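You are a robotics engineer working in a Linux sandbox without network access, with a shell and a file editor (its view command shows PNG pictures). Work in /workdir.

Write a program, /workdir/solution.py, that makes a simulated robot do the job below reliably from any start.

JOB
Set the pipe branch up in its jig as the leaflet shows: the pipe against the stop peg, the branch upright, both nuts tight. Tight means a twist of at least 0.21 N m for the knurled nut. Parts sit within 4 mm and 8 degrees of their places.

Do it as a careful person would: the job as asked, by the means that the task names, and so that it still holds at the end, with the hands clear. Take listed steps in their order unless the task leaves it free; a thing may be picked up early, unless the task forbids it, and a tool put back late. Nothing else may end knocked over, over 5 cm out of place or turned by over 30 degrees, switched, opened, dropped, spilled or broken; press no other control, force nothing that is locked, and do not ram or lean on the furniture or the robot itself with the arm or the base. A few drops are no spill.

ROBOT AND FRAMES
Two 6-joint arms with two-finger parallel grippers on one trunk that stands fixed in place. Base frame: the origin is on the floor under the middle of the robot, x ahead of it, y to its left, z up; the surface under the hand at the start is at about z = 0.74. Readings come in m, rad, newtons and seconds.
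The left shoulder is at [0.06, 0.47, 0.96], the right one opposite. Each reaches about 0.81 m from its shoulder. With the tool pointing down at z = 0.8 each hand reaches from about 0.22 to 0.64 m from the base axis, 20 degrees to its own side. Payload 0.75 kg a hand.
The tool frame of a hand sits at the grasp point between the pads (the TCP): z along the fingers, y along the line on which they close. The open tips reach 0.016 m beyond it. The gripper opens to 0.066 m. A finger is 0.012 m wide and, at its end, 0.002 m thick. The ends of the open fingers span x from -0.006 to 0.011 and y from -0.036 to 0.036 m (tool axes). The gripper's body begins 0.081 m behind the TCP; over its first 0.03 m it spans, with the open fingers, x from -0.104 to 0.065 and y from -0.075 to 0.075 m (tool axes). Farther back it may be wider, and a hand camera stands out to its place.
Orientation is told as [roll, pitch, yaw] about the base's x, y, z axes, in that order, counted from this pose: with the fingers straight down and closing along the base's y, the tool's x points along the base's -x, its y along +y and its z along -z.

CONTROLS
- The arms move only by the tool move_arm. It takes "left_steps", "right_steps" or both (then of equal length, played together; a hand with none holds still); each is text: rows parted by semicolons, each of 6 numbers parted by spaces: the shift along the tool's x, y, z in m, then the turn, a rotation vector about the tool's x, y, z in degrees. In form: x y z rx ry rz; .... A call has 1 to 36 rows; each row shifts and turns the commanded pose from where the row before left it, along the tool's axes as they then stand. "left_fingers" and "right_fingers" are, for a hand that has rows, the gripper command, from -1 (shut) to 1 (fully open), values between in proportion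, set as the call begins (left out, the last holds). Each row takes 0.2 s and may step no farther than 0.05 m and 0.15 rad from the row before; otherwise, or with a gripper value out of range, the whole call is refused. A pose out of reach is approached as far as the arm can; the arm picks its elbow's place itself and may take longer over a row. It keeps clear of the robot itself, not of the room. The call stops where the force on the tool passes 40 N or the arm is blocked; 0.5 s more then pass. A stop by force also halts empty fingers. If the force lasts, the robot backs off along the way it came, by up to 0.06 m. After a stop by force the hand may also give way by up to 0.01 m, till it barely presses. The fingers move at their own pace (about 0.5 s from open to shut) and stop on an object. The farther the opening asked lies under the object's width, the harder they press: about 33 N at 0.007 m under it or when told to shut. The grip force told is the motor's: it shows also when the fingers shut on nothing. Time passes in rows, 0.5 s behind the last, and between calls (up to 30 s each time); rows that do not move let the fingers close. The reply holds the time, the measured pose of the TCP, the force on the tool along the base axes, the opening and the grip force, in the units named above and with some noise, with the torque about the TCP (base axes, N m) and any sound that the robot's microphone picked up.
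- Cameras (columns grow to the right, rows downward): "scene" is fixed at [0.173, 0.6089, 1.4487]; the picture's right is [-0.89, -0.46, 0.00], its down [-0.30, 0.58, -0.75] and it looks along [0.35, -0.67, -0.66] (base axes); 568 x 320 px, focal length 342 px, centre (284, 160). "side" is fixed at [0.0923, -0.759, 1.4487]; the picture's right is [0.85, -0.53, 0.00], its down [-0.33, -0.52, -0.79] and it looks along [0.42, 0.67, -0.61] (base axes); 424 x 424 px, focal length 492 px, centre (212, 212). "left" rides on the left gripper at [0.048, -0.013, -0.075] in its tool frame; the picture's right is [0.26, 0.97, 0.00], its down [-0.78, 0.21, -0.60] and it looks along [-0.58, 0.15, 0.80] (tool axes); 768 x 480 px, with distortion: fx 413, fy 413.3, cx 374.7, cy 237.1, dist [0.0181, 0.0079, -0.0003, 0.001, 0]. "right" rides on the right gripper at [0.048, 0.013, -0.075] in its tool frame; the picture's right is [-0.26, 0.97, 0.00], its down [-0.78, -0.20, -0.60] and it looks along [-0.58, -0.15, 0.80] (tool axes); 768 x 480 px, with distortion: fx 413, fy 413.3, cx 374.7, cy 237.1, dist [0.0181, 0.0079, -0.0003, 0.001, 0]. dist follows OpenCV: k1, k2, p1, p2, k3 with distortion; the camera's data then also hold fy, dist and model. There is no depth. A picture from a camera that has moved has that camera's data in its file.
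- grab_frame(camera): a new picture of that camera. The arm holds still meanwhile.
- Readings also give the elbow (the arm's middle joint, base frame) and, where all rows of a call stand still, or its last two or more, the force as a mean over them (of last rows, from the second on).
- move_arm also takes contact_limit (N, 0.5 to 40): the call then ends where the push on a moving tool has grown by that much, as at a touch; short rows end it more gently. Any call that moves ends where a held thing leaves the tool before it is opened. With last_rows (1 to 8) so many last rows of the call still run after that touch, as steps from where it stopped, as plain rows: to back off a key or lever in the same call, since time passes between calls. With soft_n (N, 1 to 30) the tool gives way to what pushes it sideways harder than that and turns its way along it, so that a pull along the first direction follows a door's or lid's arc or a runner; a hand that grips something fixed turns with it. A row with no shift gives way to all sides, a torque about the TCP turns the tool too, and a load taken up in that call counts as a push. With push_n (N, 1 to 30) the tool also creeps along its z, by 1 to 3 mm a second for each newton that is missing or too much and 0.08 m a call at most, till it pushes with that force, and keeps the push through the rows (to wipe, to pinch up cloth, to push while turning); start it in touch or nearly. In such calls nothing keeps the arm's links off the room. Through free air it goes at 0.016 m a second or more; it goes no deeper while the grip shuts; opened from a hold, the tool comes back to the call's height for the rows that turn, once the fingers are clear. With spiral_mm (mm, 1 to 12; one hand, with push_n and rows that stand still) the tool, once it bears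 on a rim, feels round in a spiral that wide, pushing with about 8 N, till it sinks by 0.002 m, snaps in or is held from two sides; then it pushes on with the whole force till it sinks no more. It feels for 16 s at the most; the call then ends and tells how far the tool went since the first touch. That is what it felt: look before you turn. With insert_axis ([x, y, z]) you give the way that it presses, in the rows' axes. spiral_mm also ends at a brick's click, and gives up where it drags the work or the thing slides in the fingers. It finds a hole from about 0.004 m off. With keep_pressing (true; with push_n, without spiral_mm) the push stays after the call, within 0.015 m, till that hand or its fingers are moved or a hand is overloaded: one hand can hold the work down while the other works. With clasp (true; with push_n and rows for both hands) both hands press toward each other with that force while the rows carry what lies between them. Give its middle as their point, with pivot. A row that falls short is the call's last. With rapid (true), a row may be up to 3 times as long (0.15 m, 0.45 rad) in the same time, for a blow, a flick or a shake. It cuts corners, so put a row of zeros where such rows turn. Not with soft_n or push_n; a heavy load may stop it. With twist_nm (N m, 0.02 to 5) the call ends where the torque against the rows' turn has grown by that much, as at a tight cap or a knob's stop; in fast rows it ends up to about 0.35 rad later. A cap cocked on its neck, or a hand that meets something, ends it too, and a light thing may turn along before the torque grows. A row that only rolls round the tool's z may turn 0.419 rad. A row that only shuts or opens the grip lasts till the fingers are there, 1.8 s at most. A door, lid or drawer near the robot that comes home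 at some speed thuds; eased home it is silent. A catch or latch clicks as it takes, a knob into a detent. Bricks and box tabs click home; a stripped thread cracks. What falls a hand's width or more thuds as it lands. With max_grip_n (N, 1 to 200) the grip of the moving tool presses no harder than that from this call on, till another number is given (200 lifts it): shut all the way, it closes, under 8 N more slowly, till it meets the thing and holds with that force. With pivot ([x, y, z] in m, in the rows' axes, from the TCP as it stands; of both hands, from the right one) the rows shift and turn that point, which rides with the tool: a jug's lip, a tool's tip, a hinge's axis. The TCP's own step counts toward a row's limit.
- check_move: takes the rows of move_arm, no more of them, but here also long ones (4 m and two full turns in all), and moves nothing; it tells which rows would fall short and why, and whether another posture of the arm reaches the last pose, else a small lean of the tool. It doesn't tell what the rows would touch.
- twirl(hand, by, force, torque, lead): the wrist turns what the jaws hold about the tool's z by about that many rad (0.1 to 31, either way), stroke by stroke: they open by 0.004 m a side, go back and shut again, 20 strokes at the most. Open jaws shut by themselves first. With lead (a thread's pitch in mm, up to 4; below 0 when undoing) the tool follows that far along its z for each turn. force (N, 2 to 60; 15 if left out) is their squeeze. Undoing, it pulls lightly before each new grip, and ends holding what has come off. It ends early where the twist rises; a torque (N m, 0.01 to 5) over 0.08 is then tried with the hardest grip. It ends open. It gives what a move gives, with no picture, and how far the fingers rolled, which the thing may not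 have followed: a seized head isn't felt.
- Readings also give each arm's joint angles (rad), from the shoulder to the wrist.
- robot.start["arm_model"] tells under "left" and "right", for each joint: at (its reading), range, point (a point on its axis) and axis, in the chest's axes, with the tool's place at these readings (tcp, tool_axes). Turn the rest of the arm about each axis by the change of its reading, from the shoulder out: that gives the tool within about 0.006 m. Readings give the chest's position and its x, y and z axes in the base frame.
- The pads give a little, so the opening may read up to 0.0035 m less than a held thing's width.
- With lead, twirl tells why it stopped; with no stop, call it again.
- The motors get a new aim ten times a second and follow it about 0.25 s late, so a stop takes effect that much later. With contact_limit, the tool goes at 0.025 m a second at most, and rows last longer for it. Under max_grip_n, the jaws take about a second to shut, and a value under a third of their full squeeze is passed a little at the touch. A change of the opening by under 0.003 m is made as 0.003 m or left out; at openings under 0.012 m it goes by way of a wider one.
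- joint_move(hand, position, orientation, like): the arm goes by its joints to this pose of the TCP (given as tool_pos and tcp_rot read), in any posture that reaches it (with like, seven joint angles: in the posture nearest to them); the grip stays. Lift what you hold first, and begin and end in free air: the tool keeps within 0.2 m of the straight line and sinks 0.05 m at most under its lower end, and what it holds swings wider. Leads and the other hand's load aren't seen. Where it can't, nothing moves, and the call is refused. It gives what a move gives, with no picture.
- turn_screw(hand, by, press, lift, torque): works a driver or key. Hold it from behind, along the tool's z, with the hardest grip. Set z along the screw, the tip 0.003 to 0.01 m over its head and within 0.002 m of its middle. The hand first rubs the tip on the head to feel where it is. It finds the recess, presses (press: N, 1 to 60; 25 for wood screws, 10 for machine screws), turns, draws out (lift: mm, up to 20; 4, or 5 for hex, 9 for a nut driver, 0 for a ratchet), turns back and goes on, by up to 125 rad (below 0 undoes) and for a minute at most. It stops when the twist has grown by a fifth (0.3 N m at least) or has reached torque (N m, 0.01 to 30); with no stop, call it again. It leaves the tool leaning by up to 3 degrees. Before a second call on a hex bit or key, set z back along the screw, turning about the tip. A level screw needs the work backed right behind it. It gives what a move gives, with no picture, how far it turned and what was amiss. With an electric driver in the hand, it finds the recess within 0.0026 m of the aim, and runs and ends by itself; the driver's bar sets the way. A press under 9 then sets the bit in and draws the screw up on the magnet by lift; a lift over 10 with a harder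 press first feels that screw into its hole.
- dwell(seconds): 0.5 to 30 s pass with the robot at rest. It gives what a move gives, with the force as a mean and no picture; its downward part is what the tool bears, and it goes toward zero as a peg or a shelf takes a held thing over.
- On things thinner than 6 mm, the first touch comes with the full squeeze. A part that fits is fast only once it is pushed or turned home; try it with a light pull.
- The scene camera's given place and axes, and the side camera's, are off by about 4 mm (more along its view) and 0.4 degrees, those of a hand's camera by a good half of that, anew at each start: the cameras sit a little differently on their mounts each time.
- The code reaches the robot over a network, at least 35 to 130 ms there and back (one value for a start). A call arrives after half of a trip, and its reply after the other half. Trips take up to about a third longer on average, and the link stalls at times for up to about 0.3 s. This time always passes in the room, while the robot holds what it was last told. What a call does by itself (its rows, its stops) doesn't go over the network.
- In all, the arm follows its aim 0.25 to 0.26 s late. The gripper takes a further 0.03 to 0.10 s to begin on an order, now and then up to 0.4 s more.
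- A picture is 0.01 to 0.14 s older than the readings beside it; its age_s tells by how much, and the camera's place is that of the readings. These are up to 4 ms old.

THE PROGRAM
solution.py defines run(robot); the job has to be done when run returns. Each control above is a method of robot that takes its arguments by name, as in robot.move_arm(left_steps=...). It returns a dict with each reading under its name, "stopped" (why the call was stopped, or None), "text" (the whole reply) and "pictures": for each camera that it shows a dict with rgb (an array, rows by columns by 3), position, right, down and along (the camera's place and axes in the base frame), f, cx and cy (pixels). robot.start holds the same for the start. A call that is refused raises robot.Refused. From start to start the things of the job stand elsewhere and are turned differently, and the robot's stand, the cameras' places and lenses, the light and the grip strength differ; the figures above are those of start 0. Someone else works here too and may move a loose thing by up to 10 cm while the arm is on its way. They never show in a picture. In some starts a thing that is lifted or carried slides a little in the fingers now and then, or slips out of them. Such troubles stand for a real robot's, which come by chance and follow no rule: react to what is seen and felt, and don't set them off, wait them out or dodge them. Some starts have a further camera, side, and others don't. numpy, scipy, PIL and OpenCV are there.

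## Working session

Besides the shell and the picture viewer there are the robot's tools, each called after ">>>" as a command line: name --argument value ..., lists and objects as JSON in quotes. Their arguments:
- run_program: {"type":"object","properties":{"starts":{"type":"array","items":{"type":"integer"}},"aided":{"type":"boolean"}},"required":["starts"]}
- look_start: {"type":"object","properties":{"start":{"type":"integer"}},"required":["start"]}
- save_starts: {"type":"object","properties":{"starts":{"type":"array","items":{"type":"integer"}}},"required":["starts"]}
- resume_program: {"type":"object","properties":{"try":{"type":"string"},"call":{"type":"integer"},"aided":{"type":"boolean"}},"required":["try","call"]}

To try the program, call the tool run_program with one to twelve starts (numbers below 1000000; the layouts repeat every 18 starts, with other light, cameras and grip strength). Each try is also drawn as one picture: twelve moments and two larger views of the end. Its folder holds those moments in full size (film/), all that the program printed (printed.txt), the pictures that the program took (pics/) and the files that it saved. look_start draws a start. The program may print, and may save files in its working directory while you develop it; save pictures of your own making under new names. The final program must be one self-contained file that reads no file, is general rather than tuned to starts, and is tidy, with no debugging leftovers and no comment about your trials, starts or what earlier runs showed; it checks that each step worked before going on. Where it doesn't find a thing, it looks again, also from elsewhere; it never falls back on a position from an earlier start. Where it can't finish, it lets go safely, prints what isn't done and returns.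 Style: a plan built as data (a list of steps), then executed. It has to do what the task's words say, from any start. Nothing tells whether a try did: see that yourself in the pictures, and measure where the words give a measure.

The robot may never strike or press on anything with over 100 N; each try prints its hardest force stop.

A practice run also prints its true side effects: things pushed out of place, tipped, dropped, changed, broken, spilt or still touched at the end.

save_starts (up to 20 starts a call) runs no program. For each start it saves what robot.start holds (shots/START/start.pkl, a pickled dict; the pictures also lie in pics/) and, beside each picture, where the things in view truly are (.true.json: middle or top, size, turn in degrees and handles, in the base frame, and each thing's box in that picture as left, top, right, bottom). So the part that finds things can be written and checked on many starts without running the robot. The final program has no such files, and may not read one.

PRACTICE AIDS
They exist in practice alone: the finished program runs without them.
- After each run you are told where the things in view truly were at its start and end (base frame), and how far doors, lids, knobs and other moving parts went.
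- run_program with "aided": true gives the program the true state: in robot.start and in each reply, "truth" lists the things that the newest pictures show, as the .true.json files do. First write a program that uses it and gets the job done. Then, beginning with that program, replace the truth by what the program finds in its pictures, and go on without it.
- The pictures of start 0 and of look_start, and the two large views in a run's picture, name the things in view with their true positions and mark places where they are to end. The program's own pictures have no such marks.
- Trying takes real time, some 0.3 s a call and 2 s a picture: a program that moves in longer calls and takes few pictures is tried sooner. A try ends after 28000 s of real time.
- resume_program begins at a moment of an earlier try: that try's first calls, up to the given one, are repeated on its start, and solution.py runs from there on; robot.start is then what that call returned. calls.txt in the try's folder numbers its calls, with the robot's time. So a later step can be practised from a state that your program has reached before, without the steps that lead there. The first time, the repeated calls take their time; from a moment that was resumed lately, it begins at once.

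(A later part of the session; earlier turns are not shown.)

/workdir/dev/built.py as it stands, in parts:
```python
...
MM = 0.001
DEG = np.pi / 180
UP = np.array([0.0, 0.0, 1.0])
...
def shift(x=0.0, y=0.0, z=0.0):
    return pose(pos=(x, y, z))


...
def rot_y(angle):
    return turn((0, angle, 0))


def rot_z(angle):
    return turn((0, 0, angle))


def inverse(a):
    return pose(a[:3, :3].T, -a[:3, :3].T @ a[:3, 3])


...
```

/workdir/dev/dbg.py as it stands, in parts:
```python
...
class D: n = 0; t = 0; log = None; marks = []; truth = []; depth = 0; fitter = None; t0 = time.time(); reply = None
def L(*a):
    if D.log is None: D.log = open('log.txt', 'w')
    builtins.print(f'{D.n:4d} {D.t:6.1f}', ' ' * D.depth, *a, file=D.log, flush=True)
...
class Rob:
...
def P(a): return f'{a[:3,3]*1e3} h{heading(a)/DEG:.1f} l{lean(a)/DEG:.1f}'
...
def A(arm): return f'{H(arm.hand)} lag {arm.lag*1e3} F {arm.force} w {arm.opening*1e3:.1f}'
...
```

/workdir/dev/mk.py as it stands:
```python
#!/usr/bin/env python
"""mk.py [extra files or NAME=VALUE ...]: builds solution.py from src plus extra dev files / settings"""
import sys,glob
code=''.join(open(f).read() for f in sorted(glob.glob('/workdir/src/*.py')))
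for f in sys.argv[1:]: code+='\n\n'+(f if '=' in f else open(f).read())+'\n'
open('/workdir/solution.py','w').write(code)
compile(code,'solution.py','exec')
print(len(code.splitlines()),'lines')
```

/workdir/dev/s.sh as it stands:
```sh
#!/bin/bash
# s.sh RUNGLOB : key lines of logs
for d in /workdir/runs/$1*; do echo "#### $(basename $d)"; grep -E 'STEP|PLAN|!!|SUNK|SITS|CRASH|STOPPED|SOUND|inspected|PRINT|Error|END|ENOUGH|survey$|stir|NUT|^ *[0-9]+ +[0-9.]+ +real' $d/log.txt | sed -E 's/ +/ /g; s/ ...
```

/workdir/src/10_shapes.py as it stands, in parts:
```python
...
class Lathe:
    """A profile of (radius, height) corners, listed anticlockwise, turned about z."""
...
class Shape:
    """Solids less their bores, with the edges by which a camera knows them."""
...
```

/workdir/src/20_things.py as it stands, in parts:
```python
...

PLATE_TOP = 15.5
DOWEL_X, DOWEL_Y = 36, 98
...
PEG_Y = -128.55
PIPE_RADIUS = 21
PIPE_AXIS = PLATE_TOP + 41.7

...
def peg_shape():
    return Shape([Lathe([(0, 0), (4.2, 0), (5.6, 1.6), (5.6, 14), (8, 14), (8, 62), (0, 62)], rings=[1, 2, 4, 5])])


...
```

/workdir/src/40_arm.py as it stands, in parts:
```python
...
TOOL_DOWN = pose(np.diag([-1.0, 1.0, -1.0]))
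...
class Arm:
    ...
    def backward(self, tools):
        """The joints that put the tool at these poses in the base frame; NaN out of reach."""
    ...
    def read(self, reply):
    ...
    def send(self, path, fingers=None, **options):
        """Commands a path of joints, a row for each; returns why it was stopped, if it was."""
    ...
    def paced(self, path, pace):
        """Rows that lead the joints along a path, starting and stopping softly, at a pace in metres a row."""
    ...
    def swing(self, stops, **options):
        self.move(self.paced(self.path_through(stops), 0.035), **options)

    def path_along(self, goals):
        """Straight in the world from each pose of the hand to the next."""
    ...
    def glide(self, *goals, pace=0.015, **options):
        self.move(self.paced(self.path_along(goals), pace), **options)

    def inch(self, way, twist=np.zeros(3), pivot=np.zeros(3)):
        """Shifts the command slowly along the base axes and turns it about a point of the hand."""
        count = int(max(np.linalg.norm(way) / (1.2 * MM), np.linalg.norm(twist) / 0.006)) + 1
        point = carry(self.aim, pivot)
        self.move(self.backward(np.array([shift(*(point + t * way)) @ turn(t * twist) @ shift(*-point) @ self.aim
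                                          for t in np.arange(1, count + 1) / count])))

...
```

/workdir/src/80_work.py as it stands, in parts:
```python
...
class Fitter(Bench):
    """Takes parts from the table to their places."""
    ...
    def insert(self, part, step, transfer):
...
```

```bash
cd /workdir && dev/s.sh 022
```

```text
#### 022_start0
 2 9.8 survey
 31 42.9 ===== STEP 0 right vee block (real 40 s, cpu 9 s)
 36 54.6 inspected True [130.3 -344.3 -0.9] h79.9 l0.3 | truth vee block [132. -344. 17.] err [-1.8 -0.3 -0.9] yaw 170.0 tilt 0
 36 54.6 PLAN right final True cost 0.2 w 52 pick [130.1 -344.3 23.1] tilt0 roll0 put [0. -98. 39.5] tilt0 roll0 goal [0. -98. 15.5] h-180.0 l0.0
 79 107.7 SUNK 0.1
 85 115.8 SITS True [0.3 -97.8 16. ] h-180.0 l0.3 | truth vee block [0. -98. 33.] err [0.3 0.1 0. ] yaw -90.0 tilt 0
 85 115.8 ===== STEP 1 left vee block (real 93 s, cpu 12 s)
 89 124.2 inspected True [116.7 -126.1 -0.9] h69.9 l0.3 | truth vee block [117. -126. 17.] err [-0.4 -0.1 -0.9] yaw 160.0 tilt 0
 89 124.2 PLAN right final False cost 9.2 w 24 pick [122.5 -110.1 14.1] tilt23 roll-0 put [-125.3 68.5 15. ] tilt22 roll0 goal [-140. 60. 0.] h30.0 l0.0
 102 144.0 STOPPED stopped in row 8 (right hand): the arm was blocked (hand on something outside); the commanded pose is now the measured one
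 102 144.0 !! go: the right arm was stopped: stopped in row 8 (right hand): the arm was blocked (hand on something outside); the commanded pose is now the measured one
 102 144.0 !! bring: the right arm was stopped: stopped in row 8 (right hand): the arm was blocked (hand on something outside); the commanded pose is now the measured one
 102 144.0 !! set_down: the right arm was stopped: stopped in row 8 (right hand): the arm was blocked (hand on something outside); the commanded pose is now the measured 
 117 162.8 SUNK -0.5
 125 175.8 inspected True [116.4 -126.9 -1. ] h70.3 l0.2 | truth vee block [117. -128. 17.] err [-0.7 1.1 -1. ] yaw 160.0 tilt 0
 125 175.8 PLAN right final False cost 8.0 w 52 pick [116.3 -126.8 23. ] tilt8 roll-0 put [-140. 60. 24.] tilt7 roll0 goal [-140. 60. 0.] h-150.0 l0.0
 156 223.5 SUNK -1.0
 164 237.4 inspected True [-139. 58.9 -1. ] h-149.8 l0.2 | truth vee block [-139. 59. 17.] err [0. -0.2 -1. ] yaw -60.0 tilt 0
 164 237.4 PLAN left final True cost 0.5 w 52 pick [-139. 58.8 23. ] tilt15 roll0 put [-0. 98. 39.5] tilt15 roll0 goal [0. 98. 15.5] h180.0 l0.0
 214 302.4 SUNK -1.0
 220 311.7 SITS True [0.2 98.1 15.5] h-180.0 l0.3 | truth vee block [0. 98. 33.] err [0.2 0.1 -0.5] yaw -90.0 tilt 0
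 220 311.7 ===== STEP 2 stop peg (real 233 s, cpu 20 s)
 224 318.6 inspected True [121.5 346.7 -1.3] h-0.0 l0.3 | truth stop peg [119. 348. 31.] err [2.4 -1.2 -1.3] yaw -12.0 tilt 0
 224 318.6 PLAN left final False cost 5.2 w 16 pick [121.4 346.8 40.7] tilt8 roll-0 put [-140. 60. 42.] tilt8 roll0 goal [-140. 60. 0.] h-45.0 l0.0
 251 354.1 SUNK -2.3
 259 366.6 inspected True [-140.8 56.7 -2.5] h-45.6 l0.1 | truth stop peg [-141. 58. 31.] err [0.2 -1.2 -2.5] yaw -52.0 tilt 0
 259 366.6 PLAN right final True cost 0.1 w 16 pick [-140.8 56.8 39.5] tilt0 roll0 put [0. -128.6 43.5] tilt0 roll0 goal [0. -128.6 1.5] h-15.0 l0.0
 302 427.8 SUNK -2.5
 308 437.6 SITS True [-0.2 -128.6 0.9] h-15.3 l0.3 | truth stop peg [0. -129. 33.] err [-0.1 0.3 -1.1] yaw -22.0 tilt 0
 308 437.6 ===== STEP 3 pipe (real 318 s, cpu 24 s)
 312 446.7 inspected True [36.2 -296.9 29.6] h94.7 l4.9 | truth drilled pipe [36. -298. 31.] err [0.2 1.1 -1.4] yaw -85.0 tilt 5
 312 446.7 PLAN right final True cost 0.5 w 42 pick [36.2 -296.9 29.6] tilt4 roll2 put [0. 1. 57.2] tilt8 roll0 goal [0. 1. 57.2] h-90.0 l0.0
 355 507.9 SUNK 0.5
 361 517.4 SITS False [0.4 4.5 59.4] h-90.1 l0.5 | truth drilled pipe [0. 6. 58.] err [0.4 -1.5 1.4] yaw 90.0 tilt 0
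 365 524.2 inspected True [-0.7 5.4 58.5] h-90.1 l0.3 | truth drilled pipe [0. 6. 58.] err [-0.7 -0.6 0.5] yaw 90.0 tilt 0
 365 524.2 PLAN right final True cost 0.5 w 42 pick [-0.7 5.4 58.5] tilt7 roll-0 put [0. 1. 57.2] tilt8 roll0 goal [0. 1. 57.2] h-90.0 l0.0
 403 574.7 SUNK 0.8
 409 583.2 SITS False [0.3 13.2 59. ] h-90.0 l0.3 | truth drilled pipe [0. 15. 58.] err [0.3 -1.8 1. ] yaw 90.0 tilt 0
 413 590.1 inspected True [-0.5 14.1 58.5] h-90.1 l0.2 | truth drilled pipe [0. 15. 58.] err [-0.5 -0.9 0.5] yaw 90.0 tilt 0
 413 590.1 PLAN right final True cost 0.6 w 42 pick [-0.5 14.1 58.5] tilt7 roll-0 put [0. 1. 57.2] tilt8 roll0 goal [0. 1. 57.2] h-90.0 l0.0
 459 649.4 SUNK 0.8
 465 658.9 SITS False [0.3 18.3 60. ] h-90.0 l3.7 | truth drilled pipe [0. 17. 59.] err [0.3 1.3 1. ] yaw 90.0 tilt 9
 469 665.7 inspected True [-0.3 16.3 59.1] h-90.1 l9.0 | truth drilled pipe [0. 17. 59.] err [-0.3 -0.7 0.1] yaw 90.0 tilt 9
 469 665.7 PLAN right final True cost 1.2 w 42 pick [-0.3 16.3 59.1] tilt7 roll1 put [0. 1. 57.2] tilt12 roll10 goal [0. 1. 57.2] h-90.0 l0.0
 520 735.4 SUNK -0.7
 526 744.8 SITS True [0. 2.6 59. ] h-90.0 l0.4 | truth drilled pipe [0. 2. 58.] err [0. 0.6 1. ] yaw 90.0 tilt 0
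 526 744.8 ===== STEP 4 saddle (real 618 s, cpu 41 s)
 530 753.3 inspected True [-80.4 -57.5 -1.3] h98.1 l0.2 | truth branch saddle [-81. -58. 15.] err [0.6 0.5 -1.5] yaw -84.0 tilt 0
 530 753.3 PLAN right final True cost 0.3 w 34 pick [-80.5 -57.4 17.7] tilt8 roll-0 put [0.2 2.4 90.4] tilt7 roll0 goal [0.1 2.5 71.4] h90.0 l0.4
 544 774.7 !! look_at_load: the saddle is not to be seen in the fingers
 544 774.7 !! pick: the saddle is not to be seen in the fingers
 549 780.1 !! look_at_load: the saddle is not to be seen in the fingers
 549 780.1 !! bring: the saddle is not to be seen in the fingers
 549 780.1 !! set_down: the saddle is not to be seen in the fingers
 549 780.1 !! recover: the saddle is not to be seen in the fingers
 549 780.1 CRASH Traceback (most recent call last):
 549 780.1 real 645 s, cpu 45 s
#### 022_start2
 2 10.1 survey
 31 43.1 ===== STEP 0 right vee block (real 38 s, cpu 9 s)
 36 54.9 inspected True [45.7 -340.9 -0.4] h62.4 l0.2 | truth vee block [45. -341. 17.] err [0.7 0.2 -0.4] yaw 152.0 tilt 0
 36 54.9 PLAN right final True cost 1.0 w 24 pick [53.6 -325.8 14.6] tilt8 roll0 put [-17. -98. 30.5] tilt8 roll0 goal [0. -98. 15.5] h-180.0 l0.0
 74 109.3 SUNK 0.0
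 80 118.0 SITS True [0.1 -97.6 16.1] h180.0 l0.3 | truth vee block [0. -98. 33.] err [0.1 0.3 0.1] yaw -90.0 tilt 0
 80 118.0 ===== STEP 1 left vee block (real 93 s, cpu 12 s)
 84 125.4 inspected True [-128.8 -390.1 0. ] h72.1 l0.2 | truth vee block [-129. -390. 17.] err [0.1 -0.1 0. ] yaw 162.0 tilt 0
 84 125.4 PLAN right final False cost 6.5 w 52 pick [-128.9 -390.1 24. ] tilt8 roll0 put [-220. 0. 24.] tilt8 roll0 goal [-220. 0. 0.] h-180.0 l0.0
 118 170.1 SUNK 0.3
 126 182.8 inspected True [-220.2 2.3 -0.2] h-179.7 l0.6 | truth vee block [-220. 2. 17.] err [-0.1 0.2 -0.2] yaw -90.0 tilt 0
 126 182.8 PLAN left final True cost 0.9 w 52 pick [-220.1 2.1 23.8] tilt15 roll-0 put [-0. 98. 39.5] tilt15 roll0 goal [0. 98. 15.5] h180.0 l0.0
 172 247.3 SUNK -0.7
 178 257.3 SITS True [0.1 97.8 15.7] h179.9 l0.2 | truth vee block [0. 98. 33.] err [0.2 -0.2 -0.3] yaw -90.0 tilt 0
 178 257.3 ===== STEP 2 stop peg (real 192 s, cpu 17 s)
 182 263.9 inspected True [87.6 272.2 -1.2] h-0.0 l0.4 | truth stop peg [87. 273. 31.] err [0.5 -0.6 -1.2] yaw -173.0 tilt 0
 182 263.9 PLAN left final False cost 6.0 w 16 pick [87.4 272.6 51.8] tilt15 roll-0 put [-220. 0. 53.] tilt15 roll0 goal [-220. 0. 0.] h-90.0 l0.0
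 222 314.1 SUNK -2.2
 230 327.2 inspected True [-218.5 -2.3 -3.5] h-90.2 l0.2 | truth stop peg [-220. -1. 31.] err [1.4 -1.2 -3.5] yaw 96.0 tilt 0
 230 327.2 PLAN right final True cost 0.3 w 16 pick [-218.6 -2.2 38.5] tilt7 roll-0 put [-0. -128.6 43.5] tilt8 roll0 goal [0. -128.6 1.5] h-60.0 l0.0
 263 376.4 SUNK -1.8
 269 385.8 SITS True [0.3 -128.2 0.7] h-60.2 l0.3 | truth stop peg [0. -128. 33.] err [0.4 -0.3 -1.3] yaw 125.0 tilt 0
 269 385.8 ===== STEP 3 pipe (real 278 s, cpu 22 s)
 273 395.2 inspected True [-34.6 -315.3 33.8] h90.0 l0.1 | truth drilled pipe [-35. -315. 34.] err [0.4 -0.3 -0.2] yaw -90.0 tilt 0
 273 395.2 PLAN right final True cost 3.4 w 42 pick [-34.6 -327.3 33.8] tilt25 roll10 put [0. 13. 57.2] tilt25 roll10 goal [0. 1. 57.2] h-90.0 l0.0
 312 452.7 SUNK -2.3
 318 463.8 SITS False [0.1 5. 58.5] h-90.1 l0.3 | truth drilled pipe [0. 5. 58.] err [0.1 -0. 0.5] yaw 90.0 tilt 0
 322 471.2 inspected True [-0. 4.7 58.4] h-90.1 l0.4 | truth drilled pipe [0. 5. 58.] err [-0. -0.3 0.4] yaw 90.0 tilt 0
 322 471.2 PLAN right final True cost 2.7 w 42 pick [-0. 4.7 58.4] tilt24 roll10 put [0. 1. 57.2] tilt25 roll10 goal [0. 1. 57.2] h-90.0 l0.0
 361 528.8 SUNK -14.1
 368 538.4 SITS False [0.3 13.2 58.7] h-90.0 l0.6 | truth drilled pipe [0. 13. 58.] err [0.3 0.2 0.7] yaw 90.0 tilt 0
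 372 545.9 inspected True [-0.1 13.1 58.4] h-90.0 l0.3 | truth drilled pipe [0. 13. 58.] err [-0.1 0.1 0.4] yaw 90.0 tilt 0
 372 545.9 PLAN right final True cost 2.9 w 42 pick [-0.1 13.1 58.4] tilt24 roll10 put [0. 1. 57.2] tilt25 roll10 goal [0. 1. 57.2] h-90.0 l0.0
 419 610.6 SUNK -1.7
 425 621.1 SITS False [0.1 7.1 58.1] h-90.1 l1.9 | truth drilled pipe [0. 7. 58.] err [0.1 0.1 0.1] yaw 90.0 tilt 3
 429 628.4 inspected True [-0.3 7. 58.4] h-90.1 l2.8 | truth drilled pipe [0. 7. 58.] err [-0.3 0. 0.4] yaw 90.0 tilt 3
 429 628.4 PLAN right final True cost 2.9 w 42 pick [-0.3 7. 58.4] tilt24 roll7 put [0. 1. 57.2] tilt25 roll10 goal [0. 1. 57.2] h-90.0 l0.0
 475 691.1 SUNK -14.2
 482 699.9 SITS False [0. 7.4 58.9] h-90.1 l0.6 | truth drilled pipe [0. 7. 58.] err [0. 0.4 0.9] yaw 90.0 tilt 0
 486 707.4 inspected True [-0.2 7.1 58.3] h-90.1 l0.3 | truth drilled pipe [0. 7. 58.] err [-0.2 0.1 0.3] yaw 90.0 tilt 0
 486 707.4 PLAN right final True cost 2.7 w 42 pick [-0.2 7.1 58.3] tilt24 roll10 put [0. 1. 57.2] tilt25 roll10 goal [0. 1. 57.2] h-90.0 l0.0
 522 761.8 SUNK -3.1
 529 772.4 SITS False [0.3 16. 59.6] h-90.0 l3.5 | truth drilled pipe [0. 15. 59.] err [0.3 1. 0.6] yaw 90.0 tilt 14
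 533 780.4 inspected True [0.2 15.4 58.9] h-90.0 l13.8 | truth drilled pipe [0. 15. 59.] err [0.2 0.4 -0.1] yaw 90.0 tilt 14
 533 780.4 PLAN right final True cost 3.5 w 42 pick [0.2 15.4 58.9] tilt32 roll24 put [0. 1. 57.2] tilt25 roll10 goal [0. 1. 57.2] h-90.0 l0.0
 546 805.5 STOPPED stopped in row 5 (right hand): the arm was blocked; the commanded pose is now the measured one
 546 805.5 !! go: the right arm was stopped: stopped in row 5 (right hand): the arm was blocked; the commanded pose is now the measured one
 546 805.5 !! bring: the right arm was stopped: stopped in row 5 (right hand): the arm was blocked; the commanded pose is now the measured one
 546 805.5 !! insert: the right arm was stopped: stopped in row 5 (right hand): the arm was blocked; the commanded pose is now the measured one
 581 842.4 SUNK -7.8
 589 857.0 inspected True [0.7 21.3 52.8] h-106.1 l135.8 | truth drilled pipe [2. 46. 53.] err [-1.3 -24.7 -0.2] yaw 92.0 tilt 25
 589 857.0 !! plan: no hand can take the pipe to its place
 589 857.0 CRASH Traceback (most recent call last):
 589 857.0 real 739 s, cpu 50 s
#### 022_start8
 2 10.5 survey
 31 43.2 ===== STEP 0 right vee block (real 39 s, cpu 9 s)
 36 55.1 inspected True [161.2 -295.9 -0.5] h97.2 l0.1 | truth vee block [161. -297. 17.] err [0.2 1.1 -0.5] yaw -173.0 tilt 0
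 36 55.1 PLAN right final True cost 2.4 w 52 pick [161.2 -295.9 23.5] tilt23 roll-0 put [0. -98. 39.5] tilt22 roll0 goal [0. -98. 15.5] h-180.0 l0.0
 83 111.9 SUNK 0.3
 89 121.8 SITS True [0.3 -97.6 15.6] h-179.9 l0.4 | truth vee block [0. -98. 33.] err [0.4 0.3 -0.4] yaw -90.0 tilt 0
 89 121.8 ===== STEP 1 left vee block (real 97 s, cpu 12 s)
 93 129.3 inspected True [-172.7 -38.5 -0.5] h54.8 l0.1 | truth vee block [-173. -39. 17.] err [0.3 0.5 -0.5] yaw 145.0 tilt 0
 93 129.3 PLAN left final True cost 1.0 w 52 pick [-172.7 -38.5 23.5] tilt15 roll-0 put [-0. 98. 39.5] tilt15 roll0 goal [0. 98. 15.5] h0.0 l0.0
 141 190.4 SUNK -0.4
 147 198.3 SITS True [0.2 97.8 15.8] h-0.0 l0.3 | truth vee block [0. 98. 33.] err [0.3 -0.2 -0.2] yaw 90.0 tilt 0
 147 198.3 ===== STEP 2 stop peg (real 153 s, cpu 15 s)
 151 204.6 inspected True [26. 224.5 -1.6] h-0.0 l0.4 | truth stop peg [25. 225. 31.] err [0.9 -0.3 -1.6] yaw -43.0 tilt 0
 151 204.6 PLAN left final False cost 5.5 w 16 pick [25.8 224.7 40.4] tilt8 roll-0 put [-160. -20. 42.] tilt8 roll0 goal [-160. -20. 0.] h-30.0 l0.0
 178 239.9 SUNK -2.1
 186 252.8 inspected True [-157.1 -23.8 -2.8] h-30.3 l0.4 | truth stop peg [-158. -23. 31.] err [0.8 -0.7 -2.8] yaw -72.0 tilt 0
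 186 252.8 PLAN right final True cost 0.3 w 16 pick [-157.2 -23.6 39.2] tilt7 roll-0 put [0. -128.6 43.5] tilt8 roll0 goal [0. -128.6 1.5] h0.0 l0.0
 223 304.8 SUNK -1.2
 229 313.6 SITS True [-0.1 -128.5 0.6] h-0.4 l0.4 | truth stop peg [0. -129. 33.] err [0.2 0.5 -1.4] yaw -42.0 tilt 0
 229 313.6 ===== STEP 3 pipe (real 235 s, cpu 19 s)
 233 322.6 inspected True [-27.2 -353.4 24.1] h-160.6 l0.0 | truth drilled pipe [-26. -354. 24.] err [-1.2 0.6 0.1] yaw 19.0 tilt 0
 233 322.6 PLAN right final True cost 4.3 w 42 pick [-15.9 -349.5 24.1] tilt24 roll10 put [-0. -11. 57.2] tilt25 roll10 goal [0. 1. 57.2] h90.0 l0.0
 276 378.2 SUNK 0.0
 282 389.1 SITS False [0. 9. 59.1] h90.1 l0.8 | truth drilled pipe [0. 9. 58.] err [0. 0. 1.1] yaw -90.0 tilt 0
 286 396.7 inspected True [0.5 8.6 58.8] h90.0 l0.5 | truth drilled pipe [0. 9. 58.] err [0.5 -0.4 0.8] yaw -90.0 tilt 0
 286 396.7 PLAN right final True cost 3.3 w 42 pick [0.5 8.6 58.8] tilt24 roll10 put [0. 1. 57.2] tilt25 roll10 goal [0. 1. 57.2] h90.0 l0.0
 331 458.0 SUNK -4.9
 338 469.4 SITS False [0. 16.3 59.4] h89.9 l2.8 | truth drilled pipe [0. 14. 59.] err [0. 2.3 0.4] yaw -90.0 tilt 15
 342 476.8 inspected True [0.2 13.8 58.2] h90.0 l14.7 | truth drilled pipe [0. 14. 59.] err [0.2 -0.2 -0.8] yaw -90.0 tilt 15
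 342 476.8 PLAN right final True cost 3.9 w 42 pick [0.2 13.8 58.2] tilt33 roll25 put [0. 1. 57.2] tilt25 roll10 goal [0. 1. 57.2] h90.0 l0.0
 386 534.5 SUNK -0.4
 392 545.3 SITS False [0.1 7.4 58.8] h90.1 l0.4 | truth drilled pipe [0. 7. 58.] err [0.1 0.4 0.8] yaw -90.0 tilt 0
 396 552.8 inspected True [0.2 6.5 57.5] h90.1 l0.2 | truth drilled pipe [0. 7. 58.] err [0.2 -0.5 -0.5] yaw -90.0 tilt 0
 396 552.8 PLAN right final True cost 3.3 w 42 pick [0.2 6.5 57.5] tilt24 roll10 put [0. 1. 57.2] tilt25 roll10 goal [0. 1. 57.2] h90.0 l0.0
 443 617.2 SUNK -10.9
 450 627.5 SITS False [0.1 16.4 59.2] h90.0 l7.3 | truth drilled pipe [0. 15. 58.] err [0.1 1.4 1.2] yaw -90.0 tilt 24
 454 635.0 inspected True [0.1 14.1 57.7] h90.1 l23.5 | truth drilled pipe [0. 15. 58.] err [0.1 -0.9 -0.3] yaw -90.0 tilt 24
 454 635.0 PLAN right final True cost 5.6 w 42 pick [0.1 14.1 57.7] tilt39 roll34 put [0. 1. 57.2] tilt25 roll10 goal [0. 1. 57.2] h90.0 l0.0
 493 691.6 SUNK -0.9
 499 702.4 SITS False [-0.1 5.2 58.9] h89.9 l0.5 | truth drilled pipe [0. 5. 58.] err [-0.1 0.2 0.9] yaw -90.0 tilt 0
 503 709.9 inspected True [0. 4. 57.6] h89.9 l0.2 | truth drilled pipe [0. 5. 58.] err [0. -1. -0.4] yaw -90.0 tilt 0
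 503 709.9 PLAN right final True cost 3.2 w 42 pick [0. 4. 57.6] tilt24 roll10 put [0. 1. 57.2] tilt25 roll10 goal [0. 1. 57.2] h90.0 l0.0
 560 783.6 SUNK -7.2
 567 794.2 SITS False [0.1 13.6 58.6] h90.0 l1.1 | truth drilled pipe [0. 11. 58.] err [0.1 2.6 0.6] yaw -90.0 tilt 19
 571 801.8 inspected True [0.1 10.3 58.2] h90.1 l18.9 | truth drilled pipe [0. 11. 58.] err [0.1 -0.7 0.2] yaw -90.0 tilt 19
 571 801.8 PLAN right final True cost 4.4 w 42 pick [0.1 10.3 58.2] tilt36 roll29 put [0. 1. 57.2] tilt25 roll10 goal [0. 1. 57.2] h90.0 l0.0
 617 862.9 SUNK -0.9
 623 873.4 SITS False [0.1 10.7 58.8] h90.0 l0.5 | truth drilled pipe [0. 10. 58.] err [0.1 0.7 0.8] yaw -90.0 tilt 0
 627 880.8 inspected True [0.3 9.6 57.5] h90.0 l0.2 | truth drilled pipe [0. 10. 58.] err [0.3 -0.4 -0.5] yaw -90.0 tilt 0
 627 880.8 PLAN right final True cost 3.4 w 42 pick [0.3 9.6 57.5] tilt24 roll10 put [0. 1. 57.2] tilt25 roll10 goal [0. 1. 57.2] h90.0 l0.0
 669 939.1 SUNK 0.4
 675 948.6 SITS False [0.2 17.1 59.6] h90.0 l6.3 | truth drilled pipe [0. 17. 58.] err [0.2 0.1 1.6] yaw -90.0 tilt 6
 675 948.6 CRASH Traceback (most recent call last):
 675 948.6 real 861 s, cpu 52 s
```

```bash
cd /workdir && cat > dev/l.sh <<'E'
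#!/bin/bash
# l.sh RUN from to [width]
awk -v a=$2 -v b=$3 '$1>=a && $1<=b' /workdir/runs/$1*/log.txt | sed -E 's/ +/ /g; s/\[ /[/g; s/ \]/]/g; s/^ ?([0-9]+) [0-9.]+ /\1 /; s/ sd \[[^]]*\] \[[^]]*\]//' | grep -v 'jig 0.00(0)' | cut -c1-${4:-150}
E
chmod +x dev/l.sh; dev/l.sh 022_start0 320 326; echo; dev/l.sh 022_start0 340 361; python dev/ov.py 022_start0 326 356 361 544
```

```text
320 inch [2.3 -0.1 -8.] -> [36.6 -294. 35.2] tilt4 roll3 lag [-1.6 -0.1 -1.9] F [-3.5 -1.4 1.8] w 55.6
321 inch [0.7 -0.9 -3.8] -> [37.7 -293.6 32.3] tilt4 roll3 lag [-2.3 -1.3 -3.] F [-2.2 -0.2 1.] w 55.6
322 inch [-0.3 -1.4 -1.6] -> [37.6 -293.6 30.9] tilt4 roll3 lag [-2.5 -2.1 -3.] F [-1.7 -0.2 1.4] w 55.6
323 inch [-0.2 -1.3 0.] -> [38.2 -294.3 31.] tilt4 roll3 lag [-3. -2.9 -2.7] F [-2.7 -0.3 0.8] w 55.6
323 crept True
324 fingers 0 -> [38.8 -295.1 30.1] tilt4 roll3 lag [-3.7 -2.9 -2.5] F [-3. 0.1 3.7] w 42.4
325 glide to [38.8 -295.1 75.1] tilt4 roll3 -> [36.3 -295. 63.9] tilt3 roll2 lag [6.4 2.7 24.8] F [0.3 0.8 -7.8] w 42.4
326 [326] pipe 0.61(344) step [-0.7 0.3 -0.8] [1. 0.5 0.4] -> [36.7 -295.5 62.7] h94.8 l5.0
326 load [36.7 -295.5 62.7] h94.8 l5.0 | truth drilled pipe [36. -298. 63.] err [0.7 2.5 -0.3] yaw -85.0 tilt 5
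326 INSERT
326 BRING

340 inch [1.5 0.5 0.] -> [-0.6 0.8 72.9] tilt7 roll1 lag [-5.5 4.4 1.8] F [-6.2 -5.6 -4.4] w 42.4
341 inch [0.5 -0.4 -0.6] -> [-0.2 1.2 73.5] tilt7 roll1 lag [-5.1 3.8 1.3] F [-6.2 -4.5 -3.8] w 42.4
342 inch [0.1 -0.8 -1.1] -> [-0.7 0.7 72.3] tilt7 roll1 lag [-5.1 3. 0.4] F [0. -0.4 -3.6] w 42.4
343 inch [0.6 -0.3 0.] -> [-0.4 1. 72.3] tilt7 roll1 lag [-4.5 2.6 0.7] F [-4.7 -3.2 -3.9] w 42.4
344 inch [0.3 -0.6 0.] -> [0.4 0.2 72.3] tilt7 roll1 lag [-4.9 2.7 0.9] F [-3.1 -1.6 -3.6] w 42.4
344 crept True
344 SINK
345 inch [-0.3 0.1 -2.] -> [0.1 -0. 71.2] tilt7 roll1 lag [-5.3 2.9 -0.6] F [-3. -1.9 -2.9] w 42.4
346 inch [-0.2 0.3 -2.] -> [-0.3 0.1 69.5] tilt7 roll1 lag [-5.1 3.3 -0.4] F [-3.6 -2.9 -3.9] w 42.4
347 inch [0.2 0.2 -2.] -> [0.4 0.7 68.4] tilt7 roll1 lag [-5.5 3.2 -1.7] F [-1.2 -0.9 -2.7] w 42.4
348 inch [-0.3 -0.2 -2.] -> [0.4 0.7 66.7] tilt7 roll1 lag [-6.2 3. -1.1] F [1. 0.7 -3.4] w 42.4
349 inch [-0. -0. -4.] -> [0.5 0.7 62.4] tilt7 roll1 lag [-5.9 2.6 -1.5] F [-0.8 -1.7 -3.2] w 42.4
350 inch [-0. -0. -4.] -> [-0.3 0.5 58.4] tilt7 roll1 lag [-5.3 3.2 -1.4] F [-4.6 -3.5 -0.6] w 42.4
351 inch [-0. -0. -4.] -> [-0.1 3. 58.6] tilt7 roll1 lag [-5.7 1.1 -5.3] F [-0.9 -0.9 9.5] w 42.4
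352 inch [-0. -0. -4.] -> [-0.3 2.7 58.] tilt7 roll1 lag [-5.7 1. -9.3] F [-3.8 -2.4 11.1] w 42.4
353 inch [-0. -0. -4.] -> [-0.2 2.8 57.7] tilt7 roll1 lag [-5.7 1. -13.3] F [-7.8 -8. 12.9] w 42.4
354 inch [-0. -0. -4.] -> [-0.1 5.2 56.8] tilt8 roll0 lag [-5.6 -1.8 -16.6] F [-4.9 -3.6 14.5] w 42.4
355 inch [-0. -0. -4.] -> [0.5 5.7 58.] tilt8 roll0 lag [-5.8 -1.9 -20.5] F [-6. -6.6 19.5] w 42.4
355 SUNK 0.5
356 [356] jig 0.67(256) step [0. -0.6 -0.8] [-0.1 -0. -0.1]
356 [356] pipe 0.66(339) step [0.3 -0.1 0.7] [-0.3 -1.6 -0.3] -> [0.4 5.3 58.3] h-89.9 l0.2
356 load [0.4 5.3 58.3] h-89.9 l0.2 | truth drilled pipe [0. 6. 58.] err [0.4 -0.7 0.3] yaw 90.0 tilt 0
356 LET_GO
357 inch [0. 0. 16.5] -> [0.1 5.3 58.6] tilt8 roll0 lag [-5.3 -1.6 -4.3] F [-6.1 -4.2 0.1] w 42.4
358 fingers 0.056 -> [0.2 4.1 58.1] tilt8 roll1 lag [-5.7 -0.6 -4.8] F [-6.2 -5.6 0.3] w 56.0
359 glide to [0.5 0.1 87.8] tilt8 roll1 -> [6.4 -4.6 80.3] tilt7 roll1 lag [-1.9 5. 23.6] F [0.1 0.5 -2.6] w 56.0
360 glide to [6.8 -8.3 120.1] tilt7 roll1 -> [12.9 -13. 113.3] tilt7 roll1 lag [-2.8 4.7 23.5] F [0.3 0.6 -1.9] w 56.0
361 [361] jig 0.53(471) step [-0.5 -0.6 0.1] [-0. 0. 0.]
361 [361] pipe 0.61(275) step [1.2 0.2 0.7] [-0.3 -0.1 -0.2] -> [0.4 4.5 59.4] h-90.1 l0.5
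361 SITS False [0.4 4.5 59.4] h-90.1 l0.5 | truth drilled pipe [0. 6. 58.] err [0.4 -1.5 1.4] yaw 90.0 tilt 0
361 inspect pipe [0.4 4.5 59.4] h-90.1 l0.5
```

View /workdir/v/a.png

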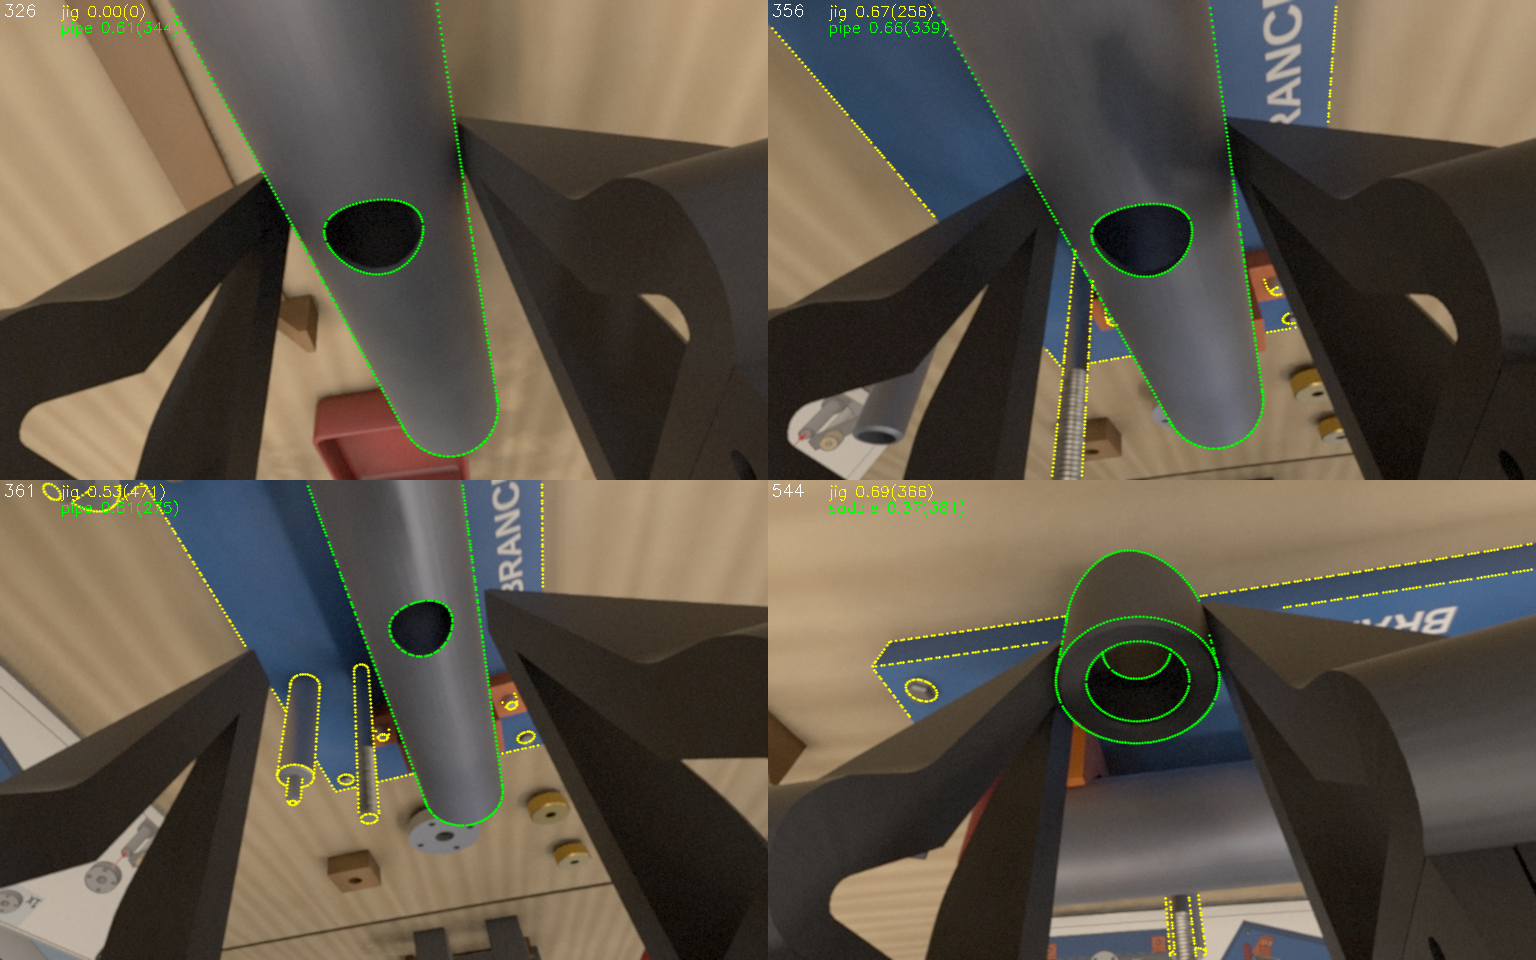

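```bash
cd /workdir && grep -h "fingers 0 " runs/022_start*/log.txt | awk '{print $NF}' | tr '\n' ' '; echo; grep -h -B1 "SINK" runs/022_start2/log.txt | head -0; for s in 0 2 8; do grep -h -A3 "  SINK" runs/022_start$s/log.txt | grep inch | awk 'NR%3==0' | sed -E 's/ +/ /g; s/\[ /[/g; s/inch \[[^]]*\] ->//' | cut -c1-110 | head -8; echo; done; grep -n "stop peg 0" runs/022_start2/log.txt | awk '{print $2,$6,$7}' | tr '\n' ';'
```

```text
51.6 23.6 51.6 51.6 14.8 14.8 42.4 42.4 42.4 42.8 33.2 23.6 51.6 51.6 14.9 14.9 42.9 42.9 42.9 42.9 42.9 42.9 51.7 51.7 15.0 15.0 42.8 42.8 42.8 42.8 42.8 42.8 42.8 42.8 
 71 97.5  [-1. -98.5 53.5] tilt1 roll0 lag [2.1 2.1 0.2] F [-4.2 -3. -0.5] w 51.6
 155 222.6  [-139.7 58.8 25.4] tilt6 roll0 lag [-9.7 0.7 -4.9] F [0.2 -0.4 5.1] w 51.6
 195 281.1  [-0.8 94.1 54.9] tilt15 roll0 lag [-3.2 0.3 -1. ] F [1.7 -1.8 -1.5] w 51.6
 249 352.2  [-140.1 59.5 40.1] tilt7 roll-0 lag [-1.7 -2.4 -3.7] F [-2.9 5.4 3.7] w 14.8
 291 413.7  [2.1 -129.1 49.4] tilt1 roll-1 lag [-7.2 -0. -6. ] F [0.7 0.5 1.6] w 14.8
 346 496.3  [-0.3 0.1 69.5] tilt7 roll1 lag [-5.1 3.3 -0.4] F [-3.6 -2.9 -3.9] w 42.4
 387 552.7  [0. -0.1 64.6] tilt8 roll-0 lag [-0.2 9.3 39.1] F [9.6 8.5 -7.5] w 42.4
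 443 627.3  [3.1 0.6 60.8] tilt6 roll-0 lag [0.8 7.5 38.6] F [10.1 9.5 -7.6] w 42.4

 65 97.4  [-15.5 -98.2 42.6] tilt7 roll0 lag [0.9 0.2 0.9] F [-1. 0.4 -1.8] w 23.6
 117 169.1  [-219.8 2.6 25.4] tilt7 roll0 lag [-1.1 -0.3 -0.9] F [-0.4 0.9 1.3] w 51.6
 166 238.9  [-0.4 97.5 46.4] tilt15 roll0 lag [-0.7 0.2 -3.1] F [1.7 -1.6 -0.5] w 51.6
 221 313.1  [-220.2 -1.7 47. ] tilt15 roll1 lag [-2.3 0.9 -8.5] F [-0.3 2.1 4.4] w 14.9
 256 367.0  [1.5 -126.5 55.4] tilt8 roll0 lag [-0.6 0.4 -2.6] F [-1.1 -2. 1.1] w 14.9
 300 436.7  [1.3 12.1 67.1] tilt24 roll10 lag [1.9 0.8 5.2] F [0.1 -0.3 -2.8] w 42.9
 343 503.7  [2.8 1.3 60.8] tilt25 roll11 lag [5.4 5.3 34.3] F [6.5 5.5 -6. ] w 42.9
 402 588.8  [-0.6 -0.6 67.1] tilt25 roll11 lag [3.6 5.1 19. ] F [-2.9 -2.4 -4.5] w 42.9

 75 101.3  [-0.3 -97.8 52.8] tilt22 roll1 lag [3. -2.8 -1.4] F [-1.7 -1. 2.7] w 51.7
 135 182.2  [0.2 97. 49.6] tilt15 roll-1 lag [0.2 -3.7 2.7] F [-4.9 5.6 -1.7] w 51.7
 176 237.9  [-159.5 -21.7 36. ] tilt7 roll0 lag [0.4 -0.6 -1.7] F [-3.7 7.1 0.8] w 15.0
 214 293.4  [0.2 -127.7 55.4] tilt8 roll0 lag [1.8 -0.8 -1.3] F [-6.4 -5.2 -0.5] w 15.0
 266 364.9  [0.1 -10.5 67.6] tilt24 roll10 lag [2.3 -0.3 2.9] F [-0.3 -0.3 -2.5] w 42.8
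 309 429.5  [1.4 0.9 70.8] tilt23 roll10 lag [5.6 4.5 32.5] F [5.9 4.7 -5.1] w 42.8
 376 521.1  [0.8 2.2 70.1] tilt25 roll10 lag [2.3 -0.6 3.4] F [0.3 0.9 -3.1] w 42.8
 425 591.9  [-0.8 0.3 56.5] tilt23 roll10 lag [7.9 5.8 39.6] F [7.5 6.5 -6.6] w 42.8

182 peg 0.56(82);182 peg 0.45(82);184 peg 0.38(128);186 peg 0.43(162);201 peg 0.51(186);203 peg 0.53(185);208 peg 0.52(185);230 peg 0.61(80);230 peg 0.56(81);233 peg 0.55(121);235 peg 0.61(158);242 peg 0.57(174);244 peg 0.42(178);250 peg 0.42(178);264 peg 0.39(119);269 peg 0.51(90);
```

```bash
cd /workdir && python dev/ov.py 022_start2 184 201 235 244 264 269 -z
```

```text
(no output)
```

View /workdir/v/a.png

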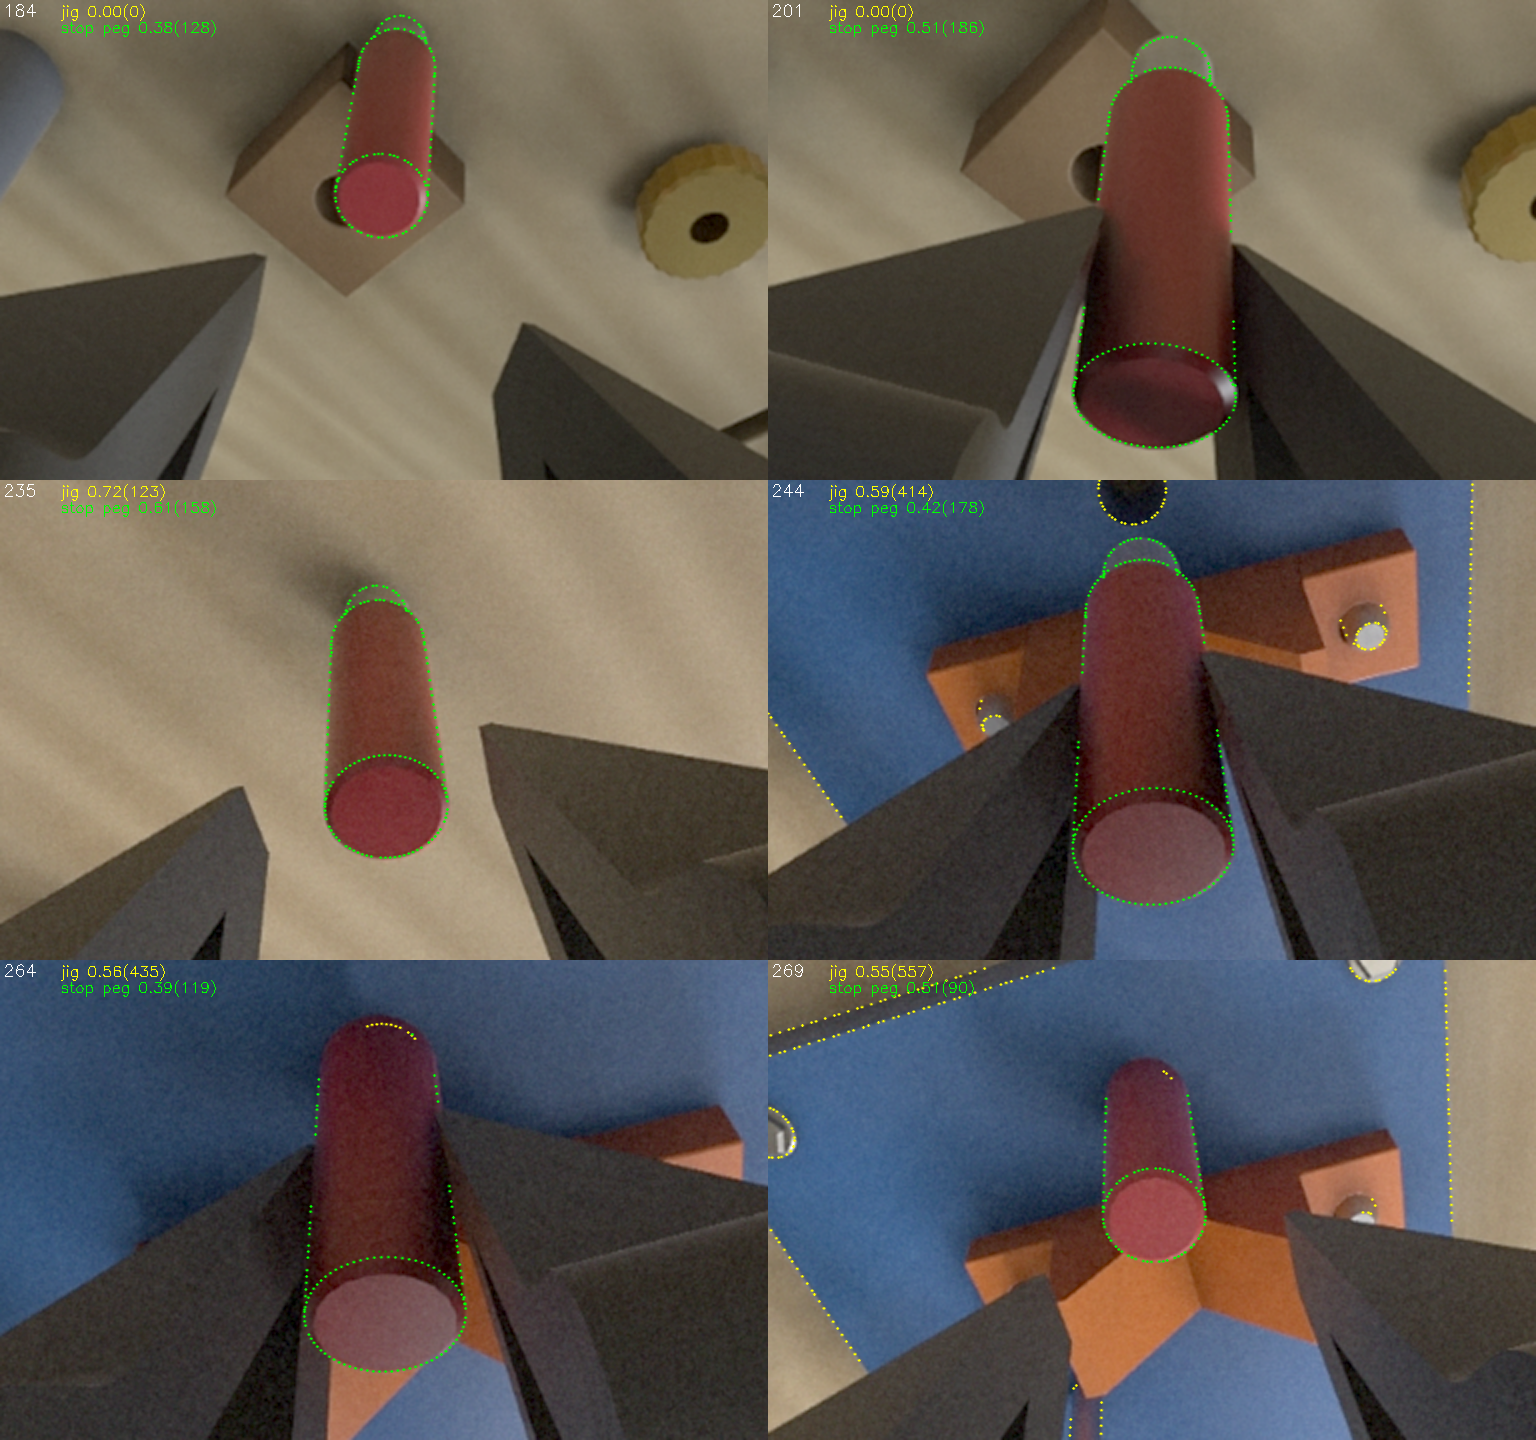

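```bash
cd /workdir && python - <<'E'
s=open('src/20_things.py').read()
s=s.replace("PLATE_TOP = 15.5","PLATE_TOP = 16").replace("PIPE_RADIUS = 21\n","PIPE_RADIUS = 21.2\n").replace("PLATE_TOP + 41.7","PLATE_TOP + 41.9")
s=s.replace("""    return Shape([Lathe([(0, 0), (4.2, 0), (5.6, 1.6), (5.6, 14), (8, 14), (8, 62), (0, 62)], rings=[1, 2, 4, 5])])""",
"""    profile = [(0, 0), (4.2, 0), (5.6, 1.6), (5.6, 14), (8, 14), (8, 61.1), (7.1, 62), (0, 62)]
    return Shape([Lathe(profile, rings=[1, 2, 4, 6])])""")
open('src/20_things.py','w').write(s)
E
cat > dev/e5.py <<'E'
def run(robot):
    robot=Rob(robot)
    f=Fitter(robot);D.fitter=f;arm=f.arms[0];f.base.value=np.eye(4)
    def tool(x,y,z,tilt): return shift(x,y,z)@rot_z(np.arctan2(y+.47,x-.06))@rot_y(-tilt*DEG)@TOOL_DOWN
    arm.swing([f.arms[0].backward(tool(.3,-.3,1.0,0))])
    def probe(tag):
        out=[]
        for G in (tool(.3,-.1,.9,10),tool(.42,-.25,.93,0)):
            arm.swing([arm.backward(shift(z=.04)@G)]);arm.glide(G)
            arm.inch(-8*MM*UP);out.append((arm.command-arm.joints)*1e3)
        L('PROBE',tag,*out)
    def jm(P):
        r=robot.joint_move(hand='right',position=list(P[:3,3]),orientation=list(Rotation.from_matrix((P@inverse(TOOL_DOWN))[:3,:3]).as_euler('xyz')),like=list(np.insert(arm.backward(P),2,0)))
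        arm.read(r);arm.aim=P;L('JM',r['text'][:900],A(arm),(arm.command-arm.joints)*1e3)
    probe('a');probe('b')
    jm(shift(z=.03)@arm.aim);probe('jm');probe('jm2')
    # a stop by contact on the table
    G=tool(.22,-.3,.80,0);arm.swing([arm.backward(shift(z=.1)@G)]);arm.glide(G)
    st=arm.send(arm.paced(arm.path_along([shift(z=-.08)@G]),0.003),contact_limit=12);L('ST',st,D.reply['text'][:900],A(arm))
    arm.glide(shift(z=.12)@G);probe('stop');probe('stop2')
    jm(arm.aim);probe('jm');
    jm(shift(z=.001)@arm.told);probe('jm told')
    L(robot.check_move(right_steps='0 0 0.9 0 0 0')['text'])
E
python dev/mk.py dev/dbg.py dev/e5.py
```

```text
1947 lines
```

>>> run_program --starts '[2]' --aided true

```text
start 2: the program ran to its end; ended at 131 s after 58 calls; force stops 0; side effects: none; picture: runs/023_start2/film.png
truly, at the start (base frame, m): vee block middle [0.392, -0.4, 0.757], turned 162.0 degrees; clamp strap middle [0.427, -0.316, 0.745], turned -91.0 degrees; vee block middle [0.566, -0.351, 0.757], turned 152.0 degrees; clamp strap middle [0.576, -0.238, 0.745], turned 92.0 degrees; drilled pipe middle [0.486, -0.325, 0.774], turned -90.0 degrees; stop peg middle [0.608, 0.263, 0.771], turned -173.0 degrees; branch saddle middle [0.409, 0.002, 0.755], turned -28.0 degrees; short branch pipe middle [0.678, 0.207, 0.77], turned 10.0 degrees; pipe flange middle [0.331, 0.214, 0.749], turned 2.0 degrees; knurled nut middle [0.552, 0.238, 0.748], turned 58.0 degrees; knurled nut middle [0.58, 0.338, 0.748], turned 41.0 degrees
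truly, at the end (base frame, m): vee block middle [0.392, -0.4, 0.757], turned 162.0 degrees; clamp strap middle [0.427, -0.316, 0.745], turned -91.0 degrees; vee block middle [0.566, -0.351, 0.757], turned 152.0 degrees; clamp strap middle [0.576, -0.238, 0.745], turned 92.0 degrees; drilled pipe middle [0.486, -0.325, 0.774], turned -90.0 degrees; stop peg middle [0.608, 0.263, 0.771], turned -173.0 degrees; branch saddle middle [0.409, 0.002, 0.755], turned -28.0 degrees; short branch pipe middle [0.678, 0.207, 0.77], turned 10.0 degrees; pipe flange middle [0.331, 0.214, 0.749], turned 2.0 degrees; knurled nut middle [0.552, 0.238, 0.748], turned 58.0 degrees; knurled nut middle [0.58, 0.338, 0.748], turned 41.0 degrees; scrap tray middle [0.531, -0.55, 0.754], turned -90.0 degrees; leaflet middle [0.803, -0.057, 0.873], turned -92.0 degrees
```

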